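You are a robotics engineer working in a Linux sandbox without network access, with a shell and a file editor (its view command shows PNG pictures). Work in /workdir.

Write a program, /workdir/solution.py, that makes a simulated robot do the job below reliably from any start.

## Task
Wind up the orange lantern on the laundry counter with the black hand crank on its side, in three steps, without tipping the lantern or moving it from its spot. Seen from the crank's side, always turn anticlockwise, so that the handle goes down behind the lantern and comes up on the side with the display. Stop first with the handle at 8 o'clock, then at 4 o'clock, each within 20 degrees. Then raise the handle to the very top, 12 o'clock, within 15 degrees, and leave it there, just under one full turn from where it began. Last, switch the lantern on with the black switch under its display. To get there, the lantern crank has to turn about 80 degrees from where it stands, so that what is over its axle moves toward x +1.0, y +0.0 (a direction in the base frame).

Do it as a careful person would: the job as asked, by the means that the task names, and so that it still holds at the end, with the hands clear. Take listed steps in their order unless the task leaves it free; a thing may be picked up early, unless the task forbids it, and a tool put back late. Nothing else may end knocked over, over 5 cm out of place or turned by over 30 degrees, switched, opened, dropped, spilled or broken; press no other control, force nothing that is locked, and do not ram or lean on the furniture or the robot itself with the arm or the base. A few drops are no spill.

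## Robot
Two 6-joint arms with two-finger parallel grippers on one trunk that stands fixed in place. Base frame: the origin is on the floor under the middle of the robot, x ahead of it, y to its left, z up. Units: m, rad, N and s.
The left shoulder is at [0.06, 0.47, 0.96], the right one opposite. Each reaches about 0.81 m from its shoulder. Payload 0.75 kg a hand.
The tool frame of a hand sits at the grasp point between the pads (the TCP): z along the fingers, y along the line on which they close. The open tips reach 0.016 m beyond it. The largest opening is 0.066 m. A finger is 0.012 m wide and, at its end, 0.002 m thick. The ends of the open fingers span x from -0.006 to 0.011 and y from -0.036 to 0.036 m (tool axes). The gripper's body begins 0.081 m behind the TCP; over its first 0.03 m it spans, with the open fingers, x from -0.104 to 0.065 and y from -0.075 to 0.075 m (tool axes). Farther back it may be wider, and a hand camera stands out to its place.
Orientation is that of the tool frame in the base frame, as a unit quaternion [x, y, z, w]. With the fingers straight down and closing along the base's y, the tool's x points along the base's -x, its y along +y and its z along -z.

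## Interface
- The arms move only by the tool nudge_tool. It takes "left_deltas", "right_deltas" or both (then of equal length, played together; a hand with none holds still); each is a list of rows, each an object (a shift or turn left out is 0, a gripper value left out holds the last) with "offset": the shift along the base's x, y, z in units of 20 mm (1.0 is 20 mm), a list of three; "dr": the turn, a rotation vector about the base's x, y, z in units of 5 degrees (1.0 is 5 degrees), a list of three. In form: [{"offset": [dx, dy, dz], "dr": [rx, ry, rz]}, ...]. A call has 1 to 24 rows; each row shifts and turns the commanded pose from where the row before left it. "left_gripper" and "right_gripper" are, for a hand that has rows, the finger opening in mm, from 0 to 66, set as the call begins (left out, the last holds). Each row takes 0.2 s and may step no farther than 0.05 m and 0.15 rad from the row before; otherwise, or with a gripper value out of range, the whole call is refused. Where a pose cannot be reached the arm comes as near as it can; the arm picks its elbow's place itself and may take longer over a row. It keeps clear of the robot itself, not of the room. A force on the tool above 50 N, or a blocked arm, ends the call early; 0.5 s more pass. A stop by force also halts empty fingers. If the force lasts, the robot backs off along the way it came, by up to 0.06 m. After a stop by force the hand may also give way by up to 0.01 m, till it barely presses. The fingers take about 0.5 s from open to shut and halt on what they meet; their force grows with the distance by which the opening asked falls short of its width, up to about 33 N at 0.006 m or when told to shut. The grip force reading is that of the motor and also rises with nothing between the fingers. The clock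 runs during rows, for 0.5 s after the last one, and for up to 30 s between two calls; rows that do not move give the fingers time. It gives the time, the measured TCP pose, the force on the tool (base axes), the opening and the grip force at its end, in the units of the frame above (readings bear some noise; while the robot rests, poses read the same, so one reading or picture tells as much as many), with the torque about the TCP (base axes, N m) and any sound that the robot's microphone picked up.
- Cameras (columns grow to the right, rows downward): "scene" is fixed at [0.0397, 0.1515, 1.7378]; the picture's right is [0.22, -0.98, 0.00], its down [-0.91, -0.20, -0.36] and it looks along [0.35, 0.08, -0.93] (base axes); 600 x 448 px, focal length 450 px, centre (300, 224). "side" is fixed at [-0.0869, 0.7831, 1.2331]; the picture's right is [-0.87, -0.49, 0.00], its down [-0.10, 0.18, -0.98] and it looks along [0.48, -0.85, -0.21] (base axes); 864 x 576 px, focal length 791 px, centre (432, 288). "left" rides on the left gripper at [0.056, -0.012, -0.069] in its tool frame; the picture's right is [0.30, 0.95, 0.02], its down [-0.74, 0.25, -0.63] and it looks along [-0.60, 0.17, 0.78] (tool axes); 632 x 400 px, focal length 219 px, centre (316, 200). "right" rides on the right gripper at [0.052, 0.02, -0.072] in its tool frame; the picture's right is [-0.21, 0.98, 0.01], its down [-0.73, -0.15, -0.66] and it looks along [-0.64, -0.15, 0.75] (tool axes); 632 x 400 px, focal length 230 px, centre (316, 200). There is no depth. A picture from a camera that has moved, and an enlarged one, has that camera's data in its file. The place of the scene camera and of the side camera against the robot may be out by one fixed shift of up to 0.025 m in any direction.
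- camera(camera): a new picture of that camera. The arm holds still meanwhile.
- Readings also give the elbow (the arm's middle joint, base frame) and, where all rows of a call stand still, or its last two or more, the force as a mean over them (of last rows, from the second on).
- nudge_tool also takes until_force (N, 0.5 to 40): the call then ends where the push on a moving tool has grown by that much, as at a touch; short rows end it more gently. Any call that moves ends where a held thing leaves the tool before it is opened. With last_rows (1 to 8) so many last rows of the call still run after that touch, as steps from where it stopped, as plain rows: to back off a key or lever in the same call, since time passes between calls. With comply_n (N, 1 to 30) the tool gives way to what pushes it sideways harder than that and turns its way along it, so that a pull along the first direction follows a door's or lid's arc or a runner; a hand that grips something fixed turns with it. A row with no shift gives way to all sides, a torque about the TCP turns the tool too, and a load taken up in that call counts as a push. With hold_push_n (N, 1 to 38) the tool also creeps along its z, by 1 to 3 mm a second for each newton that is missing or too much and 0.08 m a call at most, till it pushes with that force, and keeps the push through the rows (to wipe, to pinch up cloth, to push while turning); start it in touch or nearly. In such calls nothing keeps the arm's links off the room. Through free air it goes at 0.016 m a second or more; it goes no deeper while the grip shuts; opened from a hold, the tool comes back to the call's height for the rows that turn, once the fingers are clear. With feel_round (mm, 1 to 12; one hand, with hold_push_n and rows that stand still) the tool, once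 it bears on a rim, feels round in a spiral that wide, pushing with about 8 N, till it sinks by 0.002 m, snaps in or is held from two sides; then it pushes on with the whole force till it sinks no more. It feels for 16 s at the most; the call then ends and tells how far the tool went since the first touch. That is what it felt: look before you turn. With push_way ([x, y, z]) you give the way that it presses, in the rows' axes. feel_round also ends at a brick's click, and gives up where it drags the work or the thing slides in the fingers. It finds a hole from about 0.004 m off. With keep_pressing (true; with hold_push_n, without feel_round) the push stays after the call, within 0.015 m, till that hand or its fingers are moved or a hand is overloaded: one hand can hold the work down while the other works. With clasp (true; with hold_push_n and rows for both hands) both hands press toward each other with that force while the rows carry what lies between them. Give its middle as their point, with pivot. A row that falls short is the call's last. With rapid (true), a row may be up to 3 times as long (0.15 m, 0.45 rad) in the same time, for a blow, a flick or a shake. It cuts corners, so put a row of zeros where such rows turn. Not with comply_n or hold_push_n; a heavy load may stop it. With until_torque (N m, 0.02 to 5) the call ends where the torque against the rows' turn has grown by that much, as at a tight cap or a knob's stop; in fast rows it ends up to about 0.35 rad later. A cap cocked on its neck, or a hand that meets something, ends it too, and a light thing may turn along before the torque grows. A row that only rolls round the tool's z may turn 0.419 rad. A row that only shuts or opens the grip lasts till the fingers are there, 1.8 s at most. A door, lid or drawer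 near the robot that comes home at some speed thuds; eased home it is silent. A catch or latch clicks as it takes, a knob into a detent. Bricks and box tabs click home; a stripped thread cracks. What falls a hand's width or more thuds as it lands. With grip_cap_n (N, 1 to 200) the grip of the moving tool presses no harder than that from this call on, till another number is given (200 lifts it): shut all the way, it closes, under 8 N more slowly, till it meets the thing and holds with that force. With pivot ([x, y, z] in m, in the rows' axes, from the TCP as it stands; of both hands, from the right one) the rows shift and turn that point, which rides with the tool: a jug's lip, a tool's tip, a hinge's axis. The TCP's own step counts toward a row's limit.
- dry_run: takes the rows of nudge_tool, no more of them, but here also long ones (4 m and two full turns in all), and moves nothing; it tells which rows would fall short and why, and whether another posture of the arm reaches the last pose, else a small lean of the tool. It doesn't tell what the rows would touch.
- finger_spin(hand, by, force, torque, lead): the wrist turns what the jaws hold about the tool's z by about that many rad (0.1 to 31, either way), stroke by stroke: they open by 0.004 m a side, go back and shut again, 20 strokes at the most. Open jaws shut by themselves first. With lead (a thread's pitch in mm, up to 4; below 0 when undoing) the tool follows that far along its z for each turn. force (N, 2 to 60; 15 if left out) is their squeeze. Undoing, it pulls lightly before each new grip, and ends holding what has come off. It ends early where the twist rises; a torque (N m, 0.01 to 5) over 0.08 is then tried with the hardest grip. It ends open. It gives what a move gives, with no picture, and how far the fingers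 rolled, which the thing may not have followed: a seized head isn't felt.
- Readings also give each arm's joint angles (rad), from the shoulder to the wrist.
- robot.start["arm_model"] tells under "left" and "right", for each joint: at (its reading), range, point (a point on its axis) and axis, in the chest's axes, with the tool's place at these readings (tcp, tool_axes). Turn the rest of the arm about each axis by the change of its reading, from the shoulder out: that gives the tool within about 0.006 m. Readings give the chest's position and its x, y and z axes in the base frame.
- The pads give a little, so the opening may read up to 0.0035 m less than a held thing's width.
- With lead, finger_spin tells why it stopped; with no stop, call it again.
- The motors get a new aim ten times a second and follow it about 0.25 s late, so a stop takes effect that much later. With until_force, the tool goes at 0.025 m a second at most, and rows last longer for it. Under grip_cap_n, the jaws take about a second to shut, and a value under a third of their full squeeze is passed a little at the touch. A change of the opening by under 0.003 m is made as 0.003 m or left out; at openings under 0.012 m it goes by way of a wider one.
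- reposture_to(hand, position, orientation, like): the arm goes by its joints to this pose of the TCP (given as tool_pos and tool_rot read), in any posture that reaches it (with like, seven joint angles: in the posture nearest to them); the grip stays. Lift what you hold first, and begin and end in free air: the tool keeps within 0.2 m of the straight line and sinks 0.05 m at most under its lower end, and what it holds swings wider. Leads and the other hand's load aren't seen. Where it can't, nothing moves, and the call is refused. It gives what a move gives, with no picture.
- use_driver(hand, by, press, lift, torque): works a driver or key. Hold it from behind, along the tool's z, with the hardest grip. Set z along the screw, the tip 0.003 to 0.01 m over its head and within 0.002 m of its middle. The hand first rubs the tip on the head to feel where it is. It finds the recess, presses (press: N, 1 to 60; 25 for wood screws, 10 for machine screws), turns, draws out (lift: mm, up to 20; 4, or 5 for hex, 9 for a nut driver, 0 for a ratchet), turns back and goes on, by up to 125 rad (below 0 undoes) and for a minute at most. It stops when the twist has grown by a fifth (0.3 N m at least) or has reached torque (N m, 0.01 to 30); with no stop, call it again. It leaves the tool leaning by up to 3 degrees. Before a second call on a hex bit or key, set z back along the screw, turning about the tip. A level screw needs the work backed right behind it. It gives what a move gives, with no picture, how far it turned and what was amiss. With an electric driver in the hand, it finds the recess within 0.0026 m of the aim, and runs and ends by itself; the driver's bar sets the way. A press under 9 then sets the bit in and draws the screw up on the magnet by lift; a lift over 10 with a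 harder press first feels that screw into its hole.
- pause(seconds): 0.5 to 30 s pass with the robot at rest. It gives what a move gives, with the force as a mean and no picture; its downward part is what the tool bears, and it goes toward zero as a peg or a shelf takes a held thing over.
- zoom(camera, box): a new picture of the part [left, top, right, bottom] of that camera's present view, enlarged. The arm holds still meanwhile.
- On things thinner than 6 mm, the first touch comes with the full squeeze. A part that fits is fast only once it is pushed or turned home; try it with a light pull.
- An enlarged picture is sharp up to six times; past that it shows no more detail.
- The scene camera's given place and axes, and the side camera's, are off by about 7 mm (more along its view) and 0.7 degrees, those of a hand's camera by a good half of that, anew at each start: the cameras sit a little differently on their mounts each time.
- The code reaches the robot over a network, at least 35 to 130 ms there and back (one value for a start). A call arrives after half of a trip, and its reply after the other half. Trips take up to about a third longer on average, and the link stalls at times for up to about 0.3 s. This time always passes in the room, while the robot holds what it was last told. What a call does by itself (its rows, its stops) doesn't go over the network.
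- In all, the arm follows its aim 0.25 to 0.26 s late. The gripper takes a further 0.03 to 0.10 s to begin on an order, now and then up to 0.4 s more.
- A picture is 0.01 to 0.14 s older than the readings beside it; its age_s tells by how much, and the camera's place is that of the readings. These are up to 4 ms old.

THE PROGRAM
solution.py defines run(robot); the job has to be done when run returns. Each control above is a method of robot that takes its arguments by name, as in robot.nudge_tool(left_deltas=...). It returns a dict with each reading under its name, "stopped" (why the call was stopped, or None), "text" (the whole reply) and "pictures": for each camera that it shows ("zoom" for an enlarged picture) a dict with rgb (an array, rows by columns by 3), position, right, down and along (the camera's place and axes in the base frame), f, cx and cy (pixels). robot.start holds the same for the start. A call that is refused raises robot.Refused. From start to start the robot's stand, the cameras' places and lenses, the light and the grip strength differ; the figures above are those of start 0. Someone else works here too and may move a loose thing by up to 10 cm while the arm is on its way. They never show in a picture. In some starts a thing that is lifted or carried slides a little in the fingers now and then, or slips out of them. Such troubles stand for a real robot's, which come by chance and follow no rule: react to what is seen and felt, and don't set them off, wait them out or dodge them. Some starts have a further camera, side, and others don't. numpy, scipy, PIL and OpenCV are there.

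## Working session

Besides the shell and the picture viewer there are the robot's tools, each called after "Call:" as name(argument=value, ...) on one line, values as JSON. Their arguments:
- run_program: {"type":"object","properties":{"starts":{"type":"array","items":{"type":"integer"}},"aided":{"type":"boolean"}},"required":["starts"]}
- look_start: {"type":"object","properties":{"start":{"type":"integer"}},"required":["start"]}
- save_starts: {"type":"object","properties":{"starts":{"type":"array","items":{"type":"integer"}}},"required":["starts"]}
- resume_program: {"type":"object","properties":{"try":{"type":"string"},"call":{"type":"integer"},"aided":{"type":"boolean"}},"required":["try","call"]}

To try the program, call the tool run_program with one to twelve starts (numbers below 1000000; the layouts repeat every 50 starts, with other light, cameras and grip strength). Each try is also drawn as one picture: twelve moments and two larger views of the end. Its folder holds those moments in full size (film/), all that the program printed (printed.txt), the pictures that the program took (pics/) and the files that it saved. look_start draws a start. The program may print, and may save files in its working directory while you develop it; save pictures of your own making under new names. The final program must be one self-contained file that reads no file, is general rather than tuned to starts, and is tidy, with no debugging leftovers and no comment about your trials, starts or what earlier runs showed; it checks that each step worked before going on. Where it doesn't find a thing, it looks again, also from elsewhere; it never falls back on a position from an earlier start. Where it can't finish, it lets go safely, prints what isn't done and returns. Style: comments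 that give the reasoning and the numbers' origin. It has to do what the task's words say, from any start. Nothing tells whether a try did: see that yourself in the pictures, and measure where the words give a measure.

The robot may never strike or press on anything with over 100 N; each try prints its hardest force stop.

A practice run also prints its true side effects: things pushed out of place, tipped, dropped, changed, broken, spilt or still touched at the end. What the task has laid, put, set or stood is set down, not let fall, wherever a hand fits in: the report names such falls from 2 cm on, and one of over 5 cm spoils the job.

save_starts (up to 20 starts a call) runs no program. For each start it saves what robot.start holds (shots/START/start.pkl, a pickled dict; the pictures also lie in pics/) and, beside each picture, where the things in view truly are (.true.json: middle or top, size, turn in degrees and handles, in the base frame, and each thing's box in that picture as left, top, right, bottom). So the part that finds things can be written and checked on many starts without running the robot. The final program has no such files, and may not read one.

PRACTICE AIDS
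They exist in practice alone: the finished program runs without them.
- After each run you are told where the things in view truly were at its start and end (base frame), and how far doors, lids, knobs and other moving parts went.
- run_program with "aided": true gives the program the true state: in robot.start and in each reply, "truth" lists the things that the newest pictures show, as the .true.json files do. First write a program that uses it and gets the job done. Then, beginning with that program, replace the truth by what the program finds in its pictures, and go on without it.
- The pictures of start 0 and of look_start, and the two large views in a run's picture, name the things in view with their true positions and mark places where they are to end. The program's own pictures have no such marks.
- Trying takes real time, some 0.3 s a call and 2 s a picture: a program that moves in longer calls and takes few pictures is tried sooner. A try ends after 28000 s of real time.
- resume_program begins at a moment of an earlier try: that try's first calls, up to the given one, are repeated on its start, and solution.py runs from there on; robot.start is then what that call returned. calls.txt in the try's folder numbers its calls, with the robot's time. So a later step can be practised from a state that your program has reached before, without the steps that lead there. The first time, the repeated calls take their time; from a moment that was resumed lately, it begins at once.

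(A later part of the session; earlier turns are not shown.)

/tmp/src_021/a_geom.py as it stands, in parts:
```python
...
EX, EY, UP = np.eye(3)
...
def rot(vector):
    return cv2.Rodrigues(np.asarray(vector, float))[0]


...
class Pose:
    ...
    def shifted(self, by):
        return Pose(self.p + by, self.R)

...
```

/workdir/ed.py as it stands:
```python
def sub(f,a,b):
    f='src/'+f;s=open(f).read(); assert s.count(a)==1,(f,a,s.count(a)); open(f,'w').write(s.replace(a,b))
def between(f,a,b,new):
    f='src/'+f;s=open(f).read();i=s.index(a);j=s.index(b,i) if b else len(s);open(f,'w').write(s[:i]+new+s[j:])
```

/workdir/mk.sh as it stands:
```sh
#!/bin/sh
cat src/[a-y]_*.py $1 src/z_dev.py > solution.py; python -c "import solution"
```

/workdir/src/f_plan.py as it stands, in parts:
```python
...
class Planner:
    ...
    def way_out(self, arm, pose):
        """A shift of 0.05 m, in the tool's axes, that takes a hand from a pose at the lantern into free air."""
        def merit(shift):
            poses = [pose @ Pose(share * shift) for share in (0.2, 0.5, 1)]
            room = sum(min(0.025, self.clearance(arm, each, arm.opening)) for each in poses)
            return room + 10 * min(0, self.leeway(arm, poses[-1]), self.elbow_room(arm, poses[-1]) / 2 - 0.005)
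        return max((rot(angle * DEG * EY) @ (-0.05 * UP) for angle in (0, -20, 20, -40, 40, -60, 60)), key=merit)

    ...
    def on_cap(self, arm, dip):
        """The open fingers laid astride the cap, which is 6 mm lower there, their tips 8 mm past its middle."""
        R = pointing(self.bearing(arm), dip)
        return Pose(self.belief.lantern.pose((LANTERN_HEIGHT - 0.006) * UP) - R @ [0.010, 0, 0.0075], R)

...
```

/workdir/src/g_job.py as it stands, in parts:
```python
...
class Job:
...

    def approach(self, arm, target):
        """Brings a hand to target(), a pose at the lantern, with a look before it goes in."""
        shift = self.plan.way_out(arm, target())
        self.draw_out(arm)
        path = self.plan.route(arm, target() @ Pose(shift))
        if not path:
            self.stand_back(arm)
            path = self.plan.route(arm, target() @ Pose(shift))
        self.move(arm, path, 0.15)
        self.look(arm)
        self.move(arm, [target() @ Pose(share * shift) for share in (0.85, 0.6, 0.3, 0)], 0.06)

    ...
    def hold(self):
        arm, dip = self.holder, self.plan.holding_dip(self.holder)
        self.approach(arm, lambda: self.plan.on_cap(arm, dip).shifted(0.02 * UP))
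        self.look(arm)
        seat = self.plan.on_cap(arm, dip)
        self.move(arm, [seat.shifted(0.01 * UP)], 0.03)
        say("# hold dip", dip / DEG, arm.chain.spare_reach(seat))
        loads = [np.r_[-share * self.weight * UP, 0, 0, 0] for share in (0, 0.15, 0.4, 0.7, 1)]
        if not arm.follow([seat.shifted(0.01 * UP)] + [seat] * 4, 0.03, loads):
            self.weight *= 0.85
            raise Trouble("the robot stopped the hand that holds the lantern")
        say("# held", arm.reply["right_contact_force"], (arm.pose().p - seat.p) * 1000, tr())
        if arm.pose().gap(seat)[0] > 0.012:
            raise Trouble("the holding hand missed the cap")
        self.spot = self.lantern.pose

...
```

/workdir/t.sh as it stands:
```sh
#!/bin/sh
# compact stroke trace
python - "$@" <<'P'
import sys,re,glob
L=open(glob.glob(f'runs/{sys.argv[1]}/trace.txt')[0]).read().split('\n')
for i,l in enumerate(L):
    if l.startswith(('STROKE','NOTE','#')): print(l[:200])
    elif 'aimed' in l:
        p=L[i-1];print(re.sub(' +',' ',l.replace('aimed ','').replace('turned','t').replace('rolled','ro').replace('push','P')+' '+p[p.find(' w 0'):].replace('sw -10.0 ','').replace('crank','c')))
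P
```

View /workdir/pics/a.png

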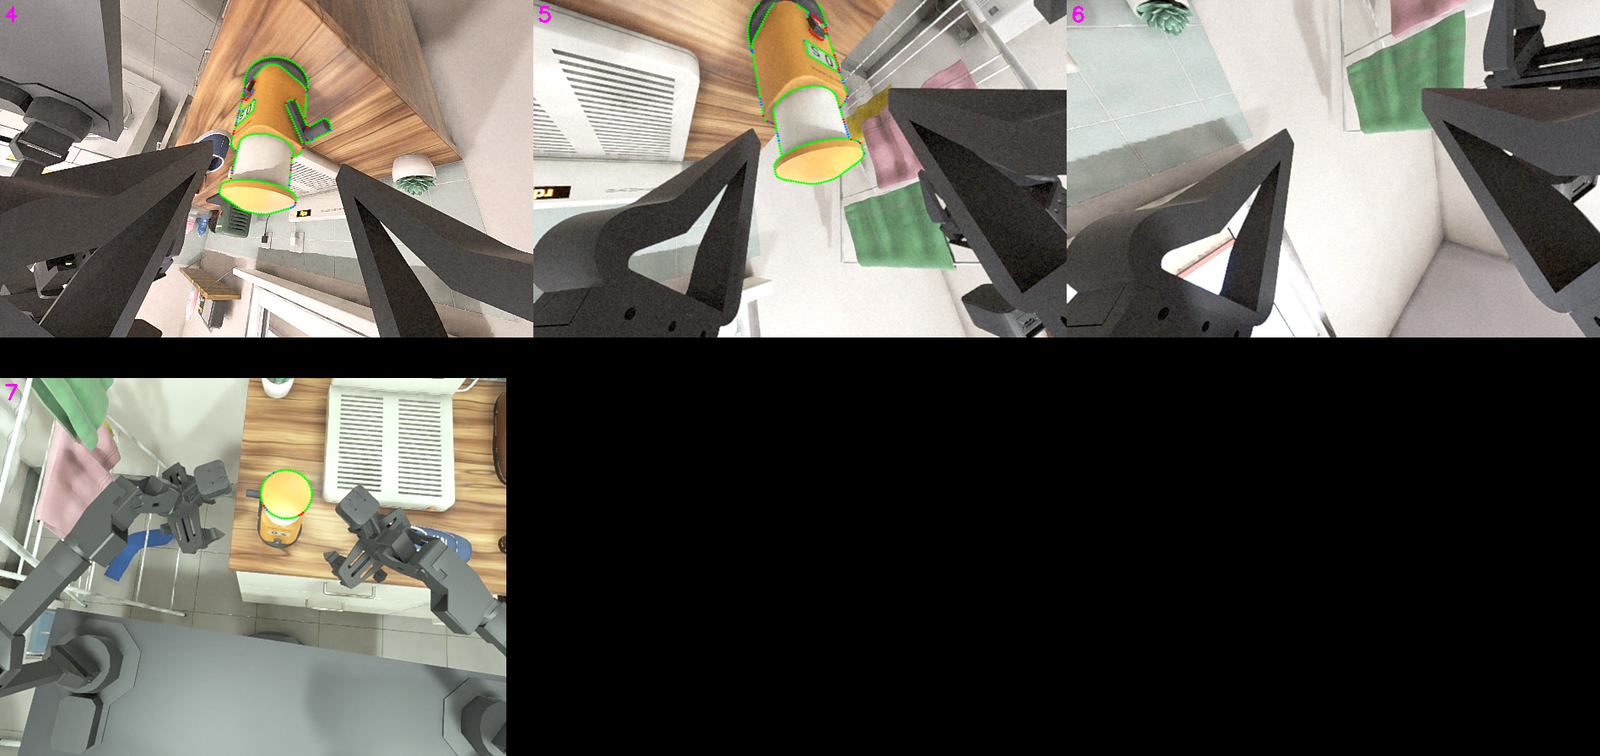

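```bash
cd /workdir && python - <<'E'
from ed import *
sub('g_job.py','''    def approach(self, arm, target):
        """Brings a hand to target(), a pose at the lantern, with a look before it goes in."""
        shift = self.plan.way_out(arm, target())
''','''    def approach(self, arm, target, shift=None):
        """Brings a hand to target(), a pose at the lantern, with a look before it goes in."""
        shift = self.plan.way_out(arm, target()) if shift is None else shift
''')
sub('g_job.py',"self.approach(arm, lambda: self.plan.on_cap(arm, dip).shifted(0.02 * UP))","""# The hand comes in level: from higher up, its camera would look past the cap.
        self.approach(arm, lambda: self.plan.on_cap(arm, dip).shifted(0.02 * UP), rot(-dip * EY) @ (-0.05 * UP))""")
E
./mk.sh; ./t.sh 028_start6 | cut -c1-150
```

```text
#   sweep q0.67 crank 39.6 sup 0.42 29 || crank 40.0 sw -10.0 d[0 0] yaw +0 tilt 0
# hold dip 18.0 0.0767838638509476
# held [2.3, 4.3, 29.9] [1.2 0.1 0.1] || crank 40.0 sw -10.0 d[1 0] yaw +0 tilt 0
STROKE 30/54:27 e7 False
 8.0 t 9.3 ro 9.5 est 48.2 P [7. 0. 0.] felt [ 6.9 -1.7 1.4] r 44.6 a 76.6 w 0.0164 || c 49.3 d[1 0] yaw +0 tilt 0
 17.3 t 18.4 ro 19.3 est 57.3 P [ 6.5 0.8 -0.7] felt [ 7.9 -2.3 -0.7] r 44.7 a 76.9 w 0.0164 || c 59.1 d[1 0] yaw +0 tilt 0
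 26.4 t 27.7 ro 29.1 est 66.7 P [ 6. 2. -0.4] felt [ 6.5 -3. -0.6] r 44.2 a 77.0 w 0.0164 || c 69.0 d[1 0] yaw +0 tilt 0
#   sweep q0.68 crank 68.5 sup 0.58 84 || crank 69.2 sw -10.0 d[1 0] yaw +0 tilt 0
STROKE 38/54:26 e8 True
 8.0 t 10.3 ro 9.4 est 78.7 P [7. 0. 0.] felt [ 5.6 -2.1 0.7] r 44.6 a 76.2 w 0.0161 || c 79.3 d[1 0] yaw +0 tilt 0
 18.3 t 20.5 ro 19.7 est 88.9 P [ 6.1 1.1 -0.3] felt [ 7.2 0.5 -0.6] r 44.7 a 76.3 w 0.0161 || c 89.8 d[1 0] yaw +0 tilt 0
 25.7 t 27.2 ro 26.4 est 95.6 P [ 5.2 0.8 -0. ] felt [ 7.4 -0.8 -0.2] r 44.5 a 76.3 w 0.0161 || c 96.7 d[1 0] yaw +0 tilt 0
#   sweep q0.69 crank 95.8 sup 0.56 74 || crank 96.8 sw -10.0 d[1 0] yaw +0 tilt 0
STROKE 38/46:24 e10 True
 8.0 t 12.0 ro 10.1 est 108.1 P [7. 0. 0.] felt [ 8.5 -0.1 -0.2] r 45.2 a 76.3 w 0.0161 || c 106.2 d[ 2 -1] yaw +0 tilt 0
 20.0 t 22.3 ro 20.5 est 118.4 P [5.4 0. 0.1] felt [ 7. 1.4 -1.3] r 45.2 a 76.5 w 0.0161 || c 116.7 d[ 2 -1] yaw +0 tilt 0
#   sweep q0.70 crank 116.6 sup 0.48 93 || crank 117.0 sw -10.0 d[ 2 -1] yaw +0 tilt 0
# stop 116.64404100663333 || crank 117.0 sw -10.0 d[ 2 -1] yaw +0 tilt 0
STROKE 38/54:41 e9 True
 8.0 t 13.0 ro 10.6 est 129.8 P [7. 0. 0.] felt [ 4.4 4.7 -1.1] r 45.7 a 75.1 w 0.0164 || c 129.1 d[ 2 -1] yaw +0 tilt 0
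 21.0 t 23.2 ro 20.6 est 140.0 P [ 5. -2.3 0.5] felt [2.7 2.1 0.5] r 45.5 a 75.2 w 0.0164 || c 139.3 d[ 2 -1] yaw +0 tilt 0
 31.2 t 33.2 ro 30.6 est 150.0 P [ 4.1 -3.4 0.3] felt [1.6 0.5 0.6] r 45.2 a 75.1 w 0.0164 || c 149.5 d[ 2 -1] yaw +0 tilt 0
 41.1 t 42.1 ro 39.7 est 158.9 P [ 3.3 -3.6 -0. ] felt [ 1.5 0.2 -0.2] r 45.0 a 75.1 w 0.0164 || c 158.5 d[ 2 -1] yaw +0 tilt 0
#   sweep q0.66 crank 158.9 sup 0.54 114 || crank 158.9 sw -10.0 d[ 2 -1] yaw +0 tilt 0
STROKE 38/38:41 e4 True
 8.0 t 9.8 ro 9.6 est 168.8 P [7. 0. 0.] felt [ 4. 2.3 -0.8] r 43.7 a 77.0 w 0.0164 || c 168.2 d[ 2 -1] yaw +0 tilt 0
 17.8 t 18.7 ro 18.6 est 177.7 P [ 6.3 -1.1 0.4] felt [3.7 1.2 0.3] r 43.8 a 77.1 w 0.0164 || c 177.1 d[ 2 -1] yaw +0 tilt 0
 26.7 t 28.0 ro 28.2 est 187.0 P [ 5.9 -1.7 0.2] felt [ 2.9 1.5 -1. ] r 43.7 a 76.8 w 0.0164 || c 186.5 d[ 2 -1] yaw +0 tilt 0
 36.0 t 37.1 ro 37.4 est 196.1 P [ 5.4 -2.4 0.7] felt [ 4. 2.2 -0.4] r 43.8 a 77.2 w 0.0164 || c 195.5 d[ 2 -1] yaw +0 tilt 0
 40.5 t 41.5 ro 42.1 est 200.5 P [ 5. -3.5 0.9] felt [ 2.3 2. -0.2] r 44.1 a 77.0 w 0.0164 || c 200.2 d[ 2 -1] yaw +0 tilt 0
#   sweep q0.67 crank 201.0 sup 0.58 111 || crank 200.3 sw -10.0 d[ 2 -1] yaw +0 tilt 0
STROKE 34/26:39 e10 True
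 8.0 t 9.2 ro 9.0 est 209.9 P [7. 0. 0.] felt [ 3.6 0.1 -0.9] r 44.8 a 75.9 w 0.0167 || c 208.5 d[ 2 -1] yaw +0 tilt 0
 17.2 t 18.1 ro 18.0 est 218.7 P [ 6.5 -0.1 0.5] felt [ 2.4 0.7 -0.5] r 45.0 a 75.7 w 0.0167 || c 217.5 d[ 2 -1] yaw +0 tilt 0
 26.1 t 28.1 ro 27.8 est 228.8 P [ 6.2 -0.4 0.7] felt [ 2. -0.7 1. ] r 45.0 a 75.6 w 0.0167 || c 227.2 d[ 2 -1] yaw +0 tilt 0
 36.1 t 37.1 ro 37.2 est 237.8 P [ 5.3 -0.1 0.2] felt [ 2.5 0.5 -0.3] r 45.0 a 75.8 w 0.0167 || c 236.5 d[ 2 -1] yaw +0 tilt 0
#   sweep q0.67 crank 236.8 sup 0.41 84 || crank 236.8 sw -10.0 d[ 2 -1] yaw +0 tilt 0
# stop 236.83377424499642 || crank 236.8 sw -10.0 d[ 2 -1] yaw +0 tilt 0
STROKE 26/18:39 e9 True
 8.0 t 9.0 ro 9.2 est 245.6 P [7. 0. 0.] felt [ 3.9 -2.1 -0.5] r 45.4 a 76.5 w 0.0164 || c 245.8 d[ 2 -1] yaw +0 tilt 0
 17.0 t 18.8 ro 18.8 est 255.4 P [6.6 1.1 0.3] felt [ 3. -2.1 -0.2] r 45.4 a 76.9 w 0.0164 || c 255.4 d[ 2 -1] yaw +0 tilt 0
 26.8 t 28.2 ro 28.0 est 264.8 P [5.9 2.1 0.3] felt [3.6 0.2 0.1] r 45.4 a 76.7 w 0.0164 || c 264.6 d[ 2 -1] yaw +0 tilt 0
 36.2 t 37.4 ro 37.1 est 274.0 P [5.3 2. 0.3] felt [3.3 1.3 0.8] r 45.3 a 76.4 w 0.0164 || c 273.7 d[ 2 -1] yaw +0 tilt 0
 39.4 t 40.2 ro 40.2 est 276.8 P [ 4.8 1.3 -0.1] felt [1.7 0.2 0.2] r 45.3 a 76.5 w 0.0164 || c 276.7 d[ 2 -1] yaw +0 tilt 0
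#   sweep q0.65 crank 277.0 sup 0.53 67 || crank 276.7 sw -10.0 d[ 2 -1] yaw +0 tilt 0
STROKE 54/34:39 e0 True
NOTE None {'the left upper arm leant on something, up to 9 N': ''}
 8.0 t 8.5 ro 8.5 est 285.6 P [7. 0. 0.] felt [ 6.8 -2.8 1.2] r 46.3 a 76.8 w 0.0155 || c 285.5 d[ 2 -1] yaw +0 tilt 0
NOTE None {'the left upper arm leant on something, up to 8 N': ''}
 16.5 t 17.1 ro 16.8 est 294.2 P [ 6.8 1.4 -0.6] felt [ 7.8 -1.9 0.1] r 46.5 a 76.7 w 0.0155 || c 294.0 d[ 2 -1] yaw +0 tilt 0
 25.1 t 25.7 ro 25.2 est 302.8 P [ 6.6 2.3 -0.6] felt [8.2 0.5 0. ] r 46.3 a 76.8 w 0.0155 || c 302.3 d[ 2 -1] yaw +0 tilt 0
 33.7 t 34.1 ro 33.7 est 311.1 P [ 6.3 2.1 -0.6] felt [6.6 0.1 0.2] r 46.8 a 76.9 w 0.0155 || c 310.9 d[ 2 -1] yaw +0 tilt 0
 39.0 t 39.5 ro 39.0 est 316.5 P [ 6.2 2. -0.8] felt [ 3.8 0.1 -0.1] r 46.9 a 76.6 w 0.0155 || c 316.1 d[ 2 -1] yaw +0 tilt 0
#   sweep q0.65 crank 317.1 sup 0.63 89 || crank 316.2 sw -10.0 d[ 2 -1] yaw +0 tilt 0
STROKE 58/46:38 e1 True
 8.0 t 8.3 ro 8.1 est 325.0 P [7. 0. 0.] felt [ 8.3 -1.1 1.1] r 46.3 a 75.7 w 0.0146 || c 325.5 d[ 2 -1] yaw +0 tilt 0
 16.3 t 16.4 ro 16.3 est 333.1 P [ 6.9 0.6 -0.5] felt [ 8.2 -0.9 -1.2] r 46.3 a 75.7 w 0.0146 || c 333.6 d[ 2 -1] yaw +0 tilt 0
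 24.4 t 24.3 ro 24.2 est 341.1 P [6.9 1. 0.1] felt [6.8 0.8 0.9] r 46.4 a 75.8 w 0.0146 || c 341.7 d[ 2 -1] yaw +0 tilt 0
 32.3 t 32.5 ro 32.5 est 349.3 P [ 6.9 0.6 -0.4] felt [ 6.2 -0.8 0.4] r 46.3 a 75.8 w 0.0146 || c 349.9 d[ 2 -1] yaw +0 tilt 0
 37.9 t 37.9 ro 37.8 est 354.6 P [ 6.8 1. -0.6] felt [ 5.1 -1.1 -0.9] r 46.5 a 75.9 w 0.0146 || c 355.2 d[ 2 -1] yaw +0 tilt 0
#   sweep q0.59 crank 355.4 sup 0.57 105 || crank 355.3 sw -10.0 d[ 2 -1] yaw +0 tilt 0
# stop 355.4399971893987 || crank 355.3 sw -10.0 d[ 2 -1] yaw +0 tilt 0
# press [ 0. 25.]
NOTE None {'heard': 'click'}
# pressed 0 [-53.6  -1.2  52.4] || crank 355.3 sw 10.0 d[ 3 -2] yaw +0 tilt 0
```

Call:
run_program(starts=[3,0,2,10,16,20], aided=true)

```text
start 3: the program ran to its end; ended at 376 s after 221 calls; force stops 0; side effects: none; picture: runs/029_start3/film.png
truly, at the start (base frame, m): lantern crank middle [0.478, 0.138, 0.984], turned to 40.0 degrees (shut 0.0, open 360.0); lantern switch middle [0.406, 0.079, 0.923], turned to -10.0 degrees (shut -10.0, open 10.0); wind-up lantern middle [0.455, 0.078, 0.989], turned -91.0 degrees; canvas shoe middle [0.448, -0.257, 0.915], turned 0.0 degrees; hand towel middle [0.49, 0.571, 0.939], its own corners [[0.32, 0.538, 0.822], [0.641, 0.568, 0.811], [0.652, 0.584, 0.843], [0.336, 0.586, 0.823]], 12% lying open; tea towel middle [0.63, 0.495, 1.192], its own corners [[0.487, 0.484, 1.089], [0.76, 0.486, 1.098], [0.768, 0.516, 1.09], [0.496, 0.504, 1.1]], 12% lying open; shoe dryer button middle [0.552, -0.289, 0.898], slid to -0.0 (shut 0.0, open 0.003)
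truly, at the end (base frame, m): lantern crank middle [0.468, 0.128, 0.991], turned to 350.1 degrees (shut 0.0, open 360.0); lantern switch middle [0.422, 0.069, 0.923], turned to 10.0 degrees (shut -10.0, open 10.0); wind-up lantern middle [0.471, 0.067, 0.989], turned -92.0 degrees; canvas shoe middle [0.448, -0.257, 0.915], turned 0.0 degrees; shoe dryer button middle [0.552, -0.289, 0.898], slid to -0.0 (shut 0.0, open 0.003); tea towel middle [0.63, 0.495, 1.192], its own corners [[0.487, 0.484, 1.089], [0.76, 0.486, 1.098], [0.768, 0.516, 1.09], [0.496, 0.504, 1.1]], 12% lying open; hand towel middle [0.49, 0.571, 0.939], its own corners [[0.32, 0.538, 0.822], [0.641, 0.568, 0.811], [0.652, 0.584, 0.843], [0.336, 0.586, 0.823]], 12% lying open; shoe dryer middle [0.713, -0.17, 0.948], turned -87.0 degrees
truly, parts that move: lantern crank turns from 0 (shut) to 360 (open) degrees: 40 at the start, 40 to 350.2 on the way, 350.1 at the end; lantern switch turns from -10 (shut) to 10 (open) degrees: -10 at the start, -10 to 10 on the way, 10 at the end; shoe dryer button slides from 0 (shut) to 3 (open) mm: -0 at the start, -0 to -0 on the way, -0 at the end; sewing drawer slides from 0 (shut) to 390 (open) mm: 0 at the start, 0 to 0 on the way, 0 at the end
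Letting go: the switch didn't click
Letting go: the switch didn't click
Letting go: the switch didn't click
Not done
{'tilt': 0, 'back': 0.1, 'top': 350.2, 'shift': 21, 'yaw': 1.0, 't': 375.8} || crank 350.1 sw 10.0 d[ 16 -11] yaw -1 tilt 0

start 0: the program ran to its end; ended at 187 s after 105 calls; force stops 0; side effects: none; picture: runs/029_start0/film.png
truly, at the start (base frame, m): lantern crank middle [0.462, 0.213, 0.99], turned to 40.0 degrees (shut 0.0, open 360.0); lantern switch middle [0.392, 0.151, 0.929], turned to -10.0 degrees (shut -10.0, open 10.0); wind-up lantern middle [0.441, 0.152, 0.995], turned -89.0 degrees; canvas shoe middle [0.447, -0.197, 0.921], turned 4.0 degrees; tea towel middle [0.585, 0.565, 1.197], its own corners [[0.442, 0.545, 1.095], [0.715, 0.563, 1.104], [0.721, 0.594, 1.096], [0.451, 0.565, 1.106]], 12% lying open; hand towel middle [0.44, 0.632, 0.945], its own corners [[0.272, 0.59, 0.827], [0.591, 0.638, 0.817], [0.601, 0.655, 0.849], [0.285, 0.638, 0.829]], 12% lying open; shoe dryer button middle [0.553, -0.223, 0.904], slid to -0.0 (shut 0.0, open 0.003)
truly, at the end (base frame, m): lantern crank middle [0.435, 0.212, 0.998], turned to 352.9 degrees (shut 0.0, open 360.0); lantern switch middle [0.391, 0.15, 0.929], turned to 10.0 degrees (shut -10.0, open 10.0); wind-up lantern middle [0.441, 0.151, 0.995], turned -89.0 degrees; canvas shoe middle [0.447, -0.197, 0.921], turned 4.0 degrees; tea towel middle [0.585, 0.565, 1.197], its own corners [[0.442, 0.545, 1.095], [0.715, 0.563, 1.104], [0.721, 0.594, 1.096], [0.451, 0.565, 1.106]], 12% lying open; shoe dryer button middle [0.553, -0.223, 0.904], slid to -0.0 (shut 0.0, open 0.003); hand towel middle [0.44, 0.632, 0.945], its own corners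 [[0.272, 0.59, 0.827], [0.591, 0.638, 0.817], [0.601, 0.655, 0.849], [0.285, 0.638, 0.829]], 12% lying open
truly, parts that move: lantern crank turns from 0 (shut) to 360 (open) degrees: 40 at the start, 40 to 353 on the way, 352.9 at the end; lantern switch turns from -10 (shut) to 10 (open) degrees: -10 at the start, -10 to 10 on the way, 10 at the end; shoe dryer button slides from 0 (shut) to 3 (open) mm: -0 at the start, -0 to -0 on the way, -0 at the end; sewing drawer slides from 0 (shut) to 390 (open) mm: 38.3 at the start, 38.3 to 38.3 on the way, 38.3 at the end
{'tilt': 0, 'back': 1.3, 'top': 353.0, 'shift': 1, 'yaw': 0, 't': 187.0} || crank 352.9 sw 10.0 d[ 0 -1] yaw +0 tilt 0

start 2: the program ran to its end; ended at 297 s after 155 calls; force stops 0; side effects: none; picture: runs/029_start2/film.png
truly, at the start (base frame, m): lantern crank middle [0.412, 0.158, 0.981], turned to 40.0 degrees (shut 0.0, open 360.0); lantern switch middle [0.418, 0.064, 0.919], turned to -10.0 degrees (shut -10.0, open 10.0); wind-up lantern middle [0.447, 0.104, 0.986], turned -37.0 degrees; canvas shoe middle [0.469, -0.239, 0.912], turned 3.0 degrees; shoe dryer button middle [0.575, -0.266, 0.895], slid to -0.0 (shut 0.0, open 0.003)
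truly, at the end (base frame, m): lantern crank middle [0.397, 0.139, 0.989], turned to 356.0 degrees (shut 0.0, open 360.0); lantern switch middle [0.417, 0.065, 0.919], turned to -10.0 degrees (shut -10.0, open 10.0); wind-up lantern middle [0.447, 0.104, 0.986], turned -37.0 degrees; canvas shoe middle [0.469, -0.239, 0.912], turned 3.0 degrees; shoe dryer button middle [0.575, -0.266, 0.895], slid to -0.0 (shut 0.0, open 0.003); tea towel middle [0.61, 0.521, 1.188], its own corners [[0.467, 0.502, 1.085], [0.741, 0.519, 1.094], [0.746, 0.55, 1.087], [0.476, 0.523, 1.096]], 12% lying open
truly, parts that move: lantern crank turns from 0 (shut) to 360 (open) degrees: 40 at the start, 40 to 356 on the way, 356 at the end; lantern switch turns from -10 (shut) to 10 (open) degrees: -10 at the start, -10 to -10 on the way, -10 at the end; shoe dryer button slides from 0 (shut) to 3 (open) mm: -0 at the start, -0 to -0 on the way, -0 at the end; sewing drawer slides from 0 (shut) to 390 (open) mm: 0 at the start, 0 to 0 on the way, 0 at the end
Letting go: the left arm was held up on its way
Letting go: the left arm was held up on its way
While letting go: the left arm was held up on its way
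Letting go: the left arm was held up on its way
Not done
{'tilt': 0, 'back': 0.5, 'top': 356.0, 'shift': 1, 'yaw': 1.0, 't': 297.0} || crank 356.0 sw -10.0 d[0 0] yaw +0 tilt 0

start 10: the program ran to its end; ended at 222 s after 121 calls; force stops 0; side effects: none; picture: runs/029_start10/film.png
truly, at the start (base frame, m): lantern crank middle [0.421, 0.05, 0.989], turned to 40.0 degrees (shut 0.0, open 360.0); lantern switch middle [0.404, -0.042, 0.928], turned to -10.0 degrees (shut -10.0, open 10.0); wind-up lantern middle [0.443, -0.011, 0.994], turned -51.0 degrees; canvas shoe middle [0.388, -0.348, 0.92], turned -9.0 degrees; hand towel middle [0.566, 0.462, 0.945], its own corners [[0.393, 0.458, 0.827], [0.714, 0.434, 0.816], [0.728, 0.448, 0.848], [0.416, 0.502, 0.828]], 12% lying open; tea towel middle [0.692, 0.364, 1.197], its own corners [[0.548, 0.376, 1.094], [0.819, 0.333, 1.103], [0.831, 0.361, 1.096], [0.561, 0.394, 1.105]], 12% lying open
truly, at the end (base frame, m): lantern crank middle [0.403, 0.032, 0.997], turned to 357.2 degrees (shut 0.0, open 360.0); lantern switch middle [0.406, -0.045, 0.928], turned to 10.0 degrees (shut -10.0, open 10.0); wind-up lantern middle [0.443, -0.013, 0.994], turned -50.0 degrees; canvas shoe middle [0.388, -0.348, 0.92], turned -9.0 degrees; shoe dryer middle [0.664, -0.306, 0.953], turned -96.0 degrees
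truly, parts that move: lantern crank turns from 0 (shut) to 360 (open) degrees: 40 at the start, 40 to 357.2 on the way, 357.2 at the end; lantern switch turns from -10 (shut) to 10 (open) degrees: -10 at the start, -10 to 10 on the way, 10 at the end; sewing drawer slides from 0 (shut) to 390 (open) mm: 64.2 at the start, 64.2 to 64.2 on the way, 64.2 at the end
{'tilt': 0, 'back': 0.3, 'top': 357.2, 'shift': 2, 'yaw': 1.0, 't': 222.3} || crank 357.2 sw 10.0 d[ 0 -2] yaw +1 tilt 0

start 16: the program ran to its end; ended at 229 s after 127 calls; force stops 0; side effects: none; picture: runs/029_start16/film.png
truly, at the start (base frame, m): lantern crank middle [0.433, 0.155, 0.99], turned to 40.0 degrees (shut 0.0, open 360.0); lantern switch middle [0.367, 0.089, 0.929], turned to -10.0 degrees (shut -10.0, open 10.0); wind-up lantern middle [0.416, 0.092, 0.995], turned -86.0 degrees; canvas shoe middle [0.407, -0.257, 0.921], turned -1.0 degrees; shoe dryer button middle [0.511, -0.291, 0.904], slid to -0.0 (shut 0.0, open 0.003); tea towel middle [0.601, 0.492, 1.198], its own corners [[0.457, 0.483, 1.095], [0.731, 0.481, 1.104], [0.738, 0.511, 1.097], [0.467, 0.503, 1.106]], 12% lying open; hand towel middle [0.461, 0.57, 0.946], its own corners [[0.291, 0.54, 0.828], [0.612, 0.565, 0.817], [0.624, 0.581, 0.849], [0.307, 0.587, 0.829]], 12% lying open
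truly, at the end (base frame, m): lantern crank middle [0.407, 0.153, 0.998], turned to 355.3 degrees (shut 0.0, open 360.0); lantern switch middle [0.365, 0.089, 0.929], turned to 10.0 degrees (shut -10.0, open 10.0); wind-up lantern middle [0.415, 0.093, 0.995], turned -85.0 degrees; canvas shoe middle [0.407, -0.257, 0.921], turned -1.0 degrees; shoe dryer button middle [0.511, -0.291, 0.904], slid to -0.0 (shut 0.0, open 0.003); tea towel middle [0.601, 0.492, 1.198], its own corners [[0.457, 0.483, 1.095], [0.731, 0.481, 1.104], [0.738, 0.511, 1.097], [0.467, 0.503, 1.106]], 12% lying open
truly, parts that move: lantern crank turns from 0 (shut) to 360 (open) degrees: 40 at the start, 38.6 to 355.3 on the way, 355.3 at the end; lantern switch turns from -10 (shut) to 10 (open) degrees: -10 at the start, -10 to 10 on the way, 10 at the end; shoe dryer button slides from 0 (shut) to 3 (open) mm: -0 at the start, -0 to -0 on the way, -0 at the end; sewing drawer slides from 0 (shut) to 390 (open) mm: 0 at the start, 0 to 0 on the way, 0 at the end
{'tilt': 0, 'back': 1.4, 'top': 355.3, 'shift': 1, 'yaw': 1.0, 't': 229.0} || crank 355.3 sw 10.0 d[-1  1] yaw +1 tilt 0

start 20: the program ran to its end; ended at 284 s after 170 calls; force stops 0; side effects: none; picture: runs/029_start20/film.png
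truly, at the start (base frame, m): lantern crank middle [0.498, 0.094, 0.98], turned to 40.0 degrees (shut 0.0, open 360.0); lantern switch middle [0.408, 0.121, 0.919], turned to -10.0 degrees (shut -10.0, open 10.0); wind-up lantern middle [0.435, 0.079, 0.985], turned -147.0 degrees; canvas shoe middle [0.378, -0.263, 0.911], turned -9.0 degrees; shoe dryer button middle [0.476, -0.312, 0.894], slid to -0.0 (shut 0.0, open 0.003); hand towel middle [0.55, 0.548, 0.935], its own corners [[0.377, 0.542, 0.818], [0.698, 0.521, 0.807], [0.712, 0.536, 0.839], [0.4, 0.587, 0.819]], 12% lying open; tea towel middle [0.677, 0.451, 1.188], its own corners [[0.533, 0.462, 1.085], [0.804, 0.421, 1.094], [0.815, 0.45, 1.086], [0.545, 0.48, 1.096]], 12% lying open
truly, at the end (base frame, m): lantern crank middle [0.485, 0.113, 0.988], turned to 354.4 degrees (shut 0.0, open 360.0); lantern switch middle [0.409, 0.12, 0.919], turned to 10.0 degrees (shut -10.0, open 10.0); wind-up lantern middle [0.435, 0.078, 0.985], turned -148.0 degrees; canvas shoe middle [0.378, -0.263, 0.911], turned -9.0 degrees; tea towel middle [0.677, 0.451, 1.188], its own corners [[0.533, 0.462, 1.085], [0.804, 0.421, 1.094], [0.815, 0.45, 1.086], [0.545, 0.48, 1.096]], 12% lying open; shoe dryer button middle [0.476, -0.312, 0.894], slid to -0.0 (shut 0.0, open 0.003); hand towel middle [0.55, 0.548, 0.935], its own corners [[0.377, 0.542, 0.818], [0.698, 0.521, 0.807], [0.712, 0.536, 0.839], [0.4, 0.587, 0.819]], 12% lying open; shoe dryer middle [0.654, -0.219, 0.944], turned -96.0 degrees
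truly, parts that move: lantern crank turns from 0 (shut) to 360 (open) degrees: 40 at the start, 39 to 354.4 on the way, 354.4 at the end; lantern switch turns from -10 (shut) to 10 (open) degrees: -10 at the start, -10 to 10 on the way, 10 at the end; shoe dryer button slides from 0 (shut) to 3 (open) mm: -0 at the start, -0 to -0 on the way, -0 at the end; sewing drawer slides from 0 (shut) to 390 (open) mm: 64.9 at the start, 64.9 to 64.9 on the way, 64.9 at the end
{'tilt': 0, 'back': 2.7, 'top': 354.4, 'shift': 1, 'yaw': 1.0, 't': 284.4} || crank 354.4 sw 10.0 d[ 0 -1] yaw -1 tilt 0
```

```bash
cd /workdir && grep NOTE runs/029*/trace.txt | cut -c1-200; echo; awk '/# press /{f=1} f' runs/029_start3/trace.txt | head -32 | cut -c1-170; echo; awk '/# press /{f=1} f' runs/029_start2/trace.txt | head -22 | cut -c1-170
```

```text
runs/029_start0/trace.txt:NOTE None {'heard': 'click'}
runs/029_start10/trace.txt:NOTE None {'heard': 'click'}
runs/029_start16/trace.txt:NOTE None {'the left upper arm leant on something, up to 6 N': ''}
runs/029_start16/trace.txt:NOTE None {'heard': 'click'}
runs/029_start2/trace.txt:NOTE None {'left hand out of reach, approached as far as the arm can': 'row 3 (row 3: the arm would meet the other arm; short by 0.007 m and 0.017 rad)'}
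runs/029_start2/trace.txt:NOTE None {'left hand out of reach, approached as far as the arm can': 'row 4 (row 4: the arm would meet the other arm; short by 0.003 m and 0.0 rad)'}
runs/029_start20/trace.txt:NOTE None {'heard': 'click'}
runs/029_start3/trace.txt:NOTE None {'heard': 'click'}

# press [ 0. 20.]
189.4 l 8  err [ 0.1 -0.3  0.1] [0.  0.1 0.1] F [19 -8  0] w 0.0398 || crank 350.2 sw -10.0 d[ 2 -1] yaw +0 tilt 0
203.7 l 48  err [-0.4 -1.3  0.8] [-1.1  0.2  0.2] F [-2 15  3] w 0.0398 || crank 350.1 sw -10.0 d[ 2 -1] yaw +0 tilt 0
   pic 21 q0.77 n391 [ 1.6 -1.5  1.4] [ 0.  -0.3 -0.3 -0.1] crank 350.5 sup 0.72 29 || crank 350.1 sw -10.0 d[ 2 -1] yaw +0 tilt 0
207.1 l 8  err [ 0.7 -0.6  0.4] [-0.5 -0.2  0. ] F [-5 14  3] w 0.0398 || crank 350.1 sw -10.0 d[ 2 -1] yaw +0 tilt 0
   pic 22 q0.78 n479 [-0.4 -0.4  0.5] [-0.   0.1 -0.1  0. ] crank 350.5 sup 0.76 18 || crank 350.1 sw -10.0 d[ 2 -1] yaw +0 tilt 0
209.6 l 3 {'left_gripper': 0} err [ 1.5 -1.   0. ] [-0.7 -0.2  0. ] F [-6 14  3] w 0.0 || crank 350.1 sw -10.0 d[ 2 -1] yaw +0 tilt 0
210.8 l 3  err [0.  0.8 0.9] [-0.9 -0.   0.3] F [-7 14  4] w 0.0 || crank 350.1 sw -10.0 d[ 2 -1] yaw +0 tilt 0
   pic 23 q0.76 n230 [ 0.6 -0.1  0. ] [-0.1 -0.  -0.1 -0. ] crank 350.5 sup 0.00 0 || crank 350.1 sw -10.0 d[ 2 -1] yaw +0 tilt 0
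212.8 l 2  err [0.4 0.3 0.9] [-0.   0.1  0. ] F [-8 15  3] w 0.0 || crank 350.1 sw -10.0 d[ 2 -1] yaw +0 tilt 0
214.0 l 3  err [-5.1 -3.5 -1.8] [-0.   0.4 -0.4] F [-11  16   2] w 0.0 || crank 350.1 sw -9.6 d[ 2 -1] yaw +0 tilt 0
214.8 l 1  err [-5.  -4.  -2.6] [ 0.1  0.4 -0.6] F [-13  12   3] w 0.0 || crank 350.1 sw -9.4 d[ 2 -1] yaw +0 tilt 0
215.6 l 1  err [-4.9 -4.  -2.8] [ 0.2  0.4 -0.7] F [-15  12   2] w 0.0 || crank 350.1 sw -9.2 d[ 2 -1] yaw +0 tilt 0
216.4 l 1  err [-3.7 -3.5 -2.9] [ 0.2  0.4 -0.5] F [-16  14   2] w 0.0 || crank 350.1 sw -9.1 d[ 3 -2] yaw +0 tilt 0
217.2 l 1  err [-0.7 -1.3 -3. ] [ 0.1  0.4 -0.3] F [-16  10   2] w 0.0 || crank 350.1 sw -9.0 d[ 6 -3] yaw -1 tilt 0
218.0 l 1  err [ 0.6 -0.5 -3.7] [ 0.3  0.4 -0.1] F [-18  13   1] w 0.0 || crank 350.1 sw -9.0 d[ 7 -4] yaw -1 tilt 0
218.8 l 1  err [ 2.2  0.8 -4.1] [0.1 0.2 0.1] F [-18  15   2] w 0.0 || crank 350.1 sw -9.0 d[ 8 -5] yaw -1 tilt 0
219.6 l 1  err [ 4.4  2.4 -3.8] [0.1 0.2 0.6] F [-16   6   1] w 0.0 || crank 350.1 sw -7.8 d[10 -6] yaw -1 tilt 0
# pressed 21 [-46.6   2.6  49.7] || crank 350.1 sw -7.8 d[10 -6] yaw -1 tilt 0
NOTE None {'heard': 'click'}
222.0 l 9  err [-0.9  0.3 -0.7] [-0.1  0.3 -0. ] F [  7 -15  -8] w 0.0 || crank 350.1 sw 10.0 d[11 -7] yaw -1 tilt 0
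223.4 l 3 {'left_gripper': 40.0} err [-1.1  0.7 -0.4] [-0.2  0.3  0.1] F [  6 -16  -8] w 0.04 || crank 350.1 sw 10.0 d[11 -7] yaw -1 tilt 0
   pic 24 q0.75 n458 [ 8.4 -6.3  0.2] [ 0.1  0.3 -1.4 -0.1] crank 350.4 sup 0.66 35 || crank 350.1 sw 10.0 d[11 -7] yaw -1 tilt 0
# TROUBLE the switch didn't click
225.9 l 4  err [-9.7  4.4 -1.6] [-0.2  0.1  1.4] F [-1  5 -3] w 0.04 || crank 350.1 sw 10.0 d[11 -7] yaw -1 tilt 0
235.8 l 28  err [-1.3  0.5  7.4] [-0.8 -1.1 -0.2] F [ 0 -1 -8] w 0.04 || crank 350.1 sw 10.0 d[11 -7] yaw -1 tilt 0
237.2 r 4  err [ 6.1 -3.1 -3.8] [-0.8 -1.6  0.1] F [ -6 -11  -6] w 0.066 || crank 350.1 sw 10.0 d[ 6 -3] yaw -1 tilt 0
239.6 r 9  err [ 2.7 -0.7 -5.2] [-0.8 -0.2 -0.1] F [  2   0 -10] w 0.066 || crank 350.1 sw 10.0 d[ 5 -3] yaw -1 tilt 0
242.5 r 11  err [ 5.  -3.1  3.5] [-0.1 -0.9 -1.8] F [ 1  1 -9] w 0.066 || crank 350.1 sw 10.0 d[ 5 -3] yaw -1 tilt 0
   pic 25 q0.75 n62 [13.2 93.5  8. ] [-0.  -0.  -2.5  0. ] crank 350.4 sup 0.00 0 || crank 350.1 sw 10.0 d[ 5 -3] yaw -1 tilt 0
   pic 26 q0.74 n500 [ 3.   0.  -4.6] [ 0.  -0.2  0.9 -0.5] crank 349.9 sup 0.77 59 || crank 350.1 sw 10.0 d[ 5 -3] yaw -1 tilt 0
246.1 l 5  err [-2.1  0.8  0.4] [ 0.   0.  -0.4] F [ 8 -7  1] w 0.04 || crank 350.1 sw 10.0 d[ 5 -3] yaw -1 tilt 0

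# press [-50.  20.]
168.5 l 8  err [-0.2  1.2  1.6] [-0.1 -0.5 -0.3] F [ 2 -1 -8] w 0.0397 || crank 356.0 sw -10.0 d[0 0] yaw +0 tilt 0
172.6 l 13  err [-2.3 -0.6 -1. ] [-0.3  0.1  0.4] F [ 0 11  3] w 0.0397 || crank 356.0 sw -10.0 d[0 0] yaw +0 tilt 0
   pic 21 q0.75 n331 [ 1.1 -0.   0.3] [ 0.1 -0.2  0.1  0. ] crank 356.5 sup 0.00 0 || crank 356.0 sw -10.0 d[0 0] yaw +0 tilt 0
176.1 l 9  err [0.1 0.5 0.7] [ 0.4 -0.1 -0. ] F [-6 13  3] w 0.0397 || crank 356.0 sw -10.0 d[0 0] yaw +0 tilt 0
   pic 22 q0.70 n407 [-0.7 -0.5  0.2] [ 0.1 -0.  -0.  -0. ] crank 356.5 sup 0.00 0 || crank 356.0 sw -10.0 d[0 0] yaw +0 tilt 0
178.6 l 3 {'left_gripper': 0} err [ 1.4 -0.2  0.2] [ 0.5 -0.2 -0.3] F [-4 14  2] w 0.0 || crank 356.0 sw -10.0 d[0 0] yaw +0 tilt 0
NOTE None {'left hand out of reach, approached as far as the arm can': 'row 3 (row 3: the arm would meet the other arm; short by 0.007 m and 0.017 rad)'}
179.8 l 4  err [-4.  -5.6 -7.5] [1.  0.3 0.2] F [  3 -15  -6] w 0.0 || crank 356.0 sw -10.0 d[0 0] yaw +0 tilt 0
# TROUBLE the left arm was held up on its way
NOTE None {'left hand out of reach, approached as far as the arm can': 'row 4 (row 4: the arm would meet the other arm; short by 0.003 m and 0.0 rad)'}
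181.3 l 4  err [-3.9 -5.5 -7.5] [0.9 0.3 0.3] F [  2 -14  -6] w 0.0 || crank 356.0 sw -10.0 d[0 0] yaw +0 tilt 0
182.7 l 3 {'left_gripper': 40.0} err [-3.7 -5.1 -9.1] [ 1.1  0.4 -0. ] F [  3 -16  -6] w 0.04 || crank 356.0 sw -10.0 d[0 0] yaw +0 tilt 0
184.9 l 8  err [ 1.9 -2.  16.6] [-1.6 -0.6 -0.2] F [  6 -15  -6] w 0.04 || crank 356.0 sw -10.0 d[0 0] yaw +0 tilt 0
195.6 l 26  err [ 1.2 -2.5 14.1] [-1.1  1.5  1.1] F [10 -9  6] w 0.04 || crank 356.0 sw -10.0 d[0 0] yaw +0 tilt 0
197.0 r 4  err [ 3.8 -2.2 -3. ] [ 0.3 -0.6  0. ] F [-5 -9 -5] w 0.0659 || crank 356.0 sw -10.0 d[0 0] yaw +0 tilt 0
199.4 r 9  err [ 1.2  1.  -3.7] [-0.2 -0.1  0. ] F [  0   1 -10] w 0.0659 || crank 356.0 sw -10.0 d[0 0] yaw +0 tilt 0
202.3 r 11  err [ 5.  -4.1  4.8] [-0.  -0.7 -2.1] F [ 2  2 -6] w 0.0659 || crank 356.0 sw -10.0 d[0 0] yaw +0 tilt 0
   pic 23 q0.70 n98 [-18.9 112.7   7.7] [-0.   0.   3.4  0. ] crank 356.5 sup 0.00 0 || crank 356.0 sw -10.0 d[0 0] yaw +0 tilt 0
   pic 24 q0.61 n321 [ 1.   0.8 -4.9] [ 0.1 -0.1 48.8 -1.6] crank 355.0 sup 0.80 41 || crank 356.0 sw -10.0 d[0 0] yaw +0 tilt 0
205.7 l 5  err [-0.1 -2.   7.5] [-1.   1.   0.1] F [ 9 -9  7] w 0.04 || crank 356.0 sw -10.0 d[0 0] yaw +0 tilt 0
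207.4 r 5  err [ 3.  -2.8  0.7] [-0.3 -0.3 -1.5] F [12 22 10] w 0.0659 || crank 356.0 sw -10.0 d[0 0] yaw +0 tilt 0
```

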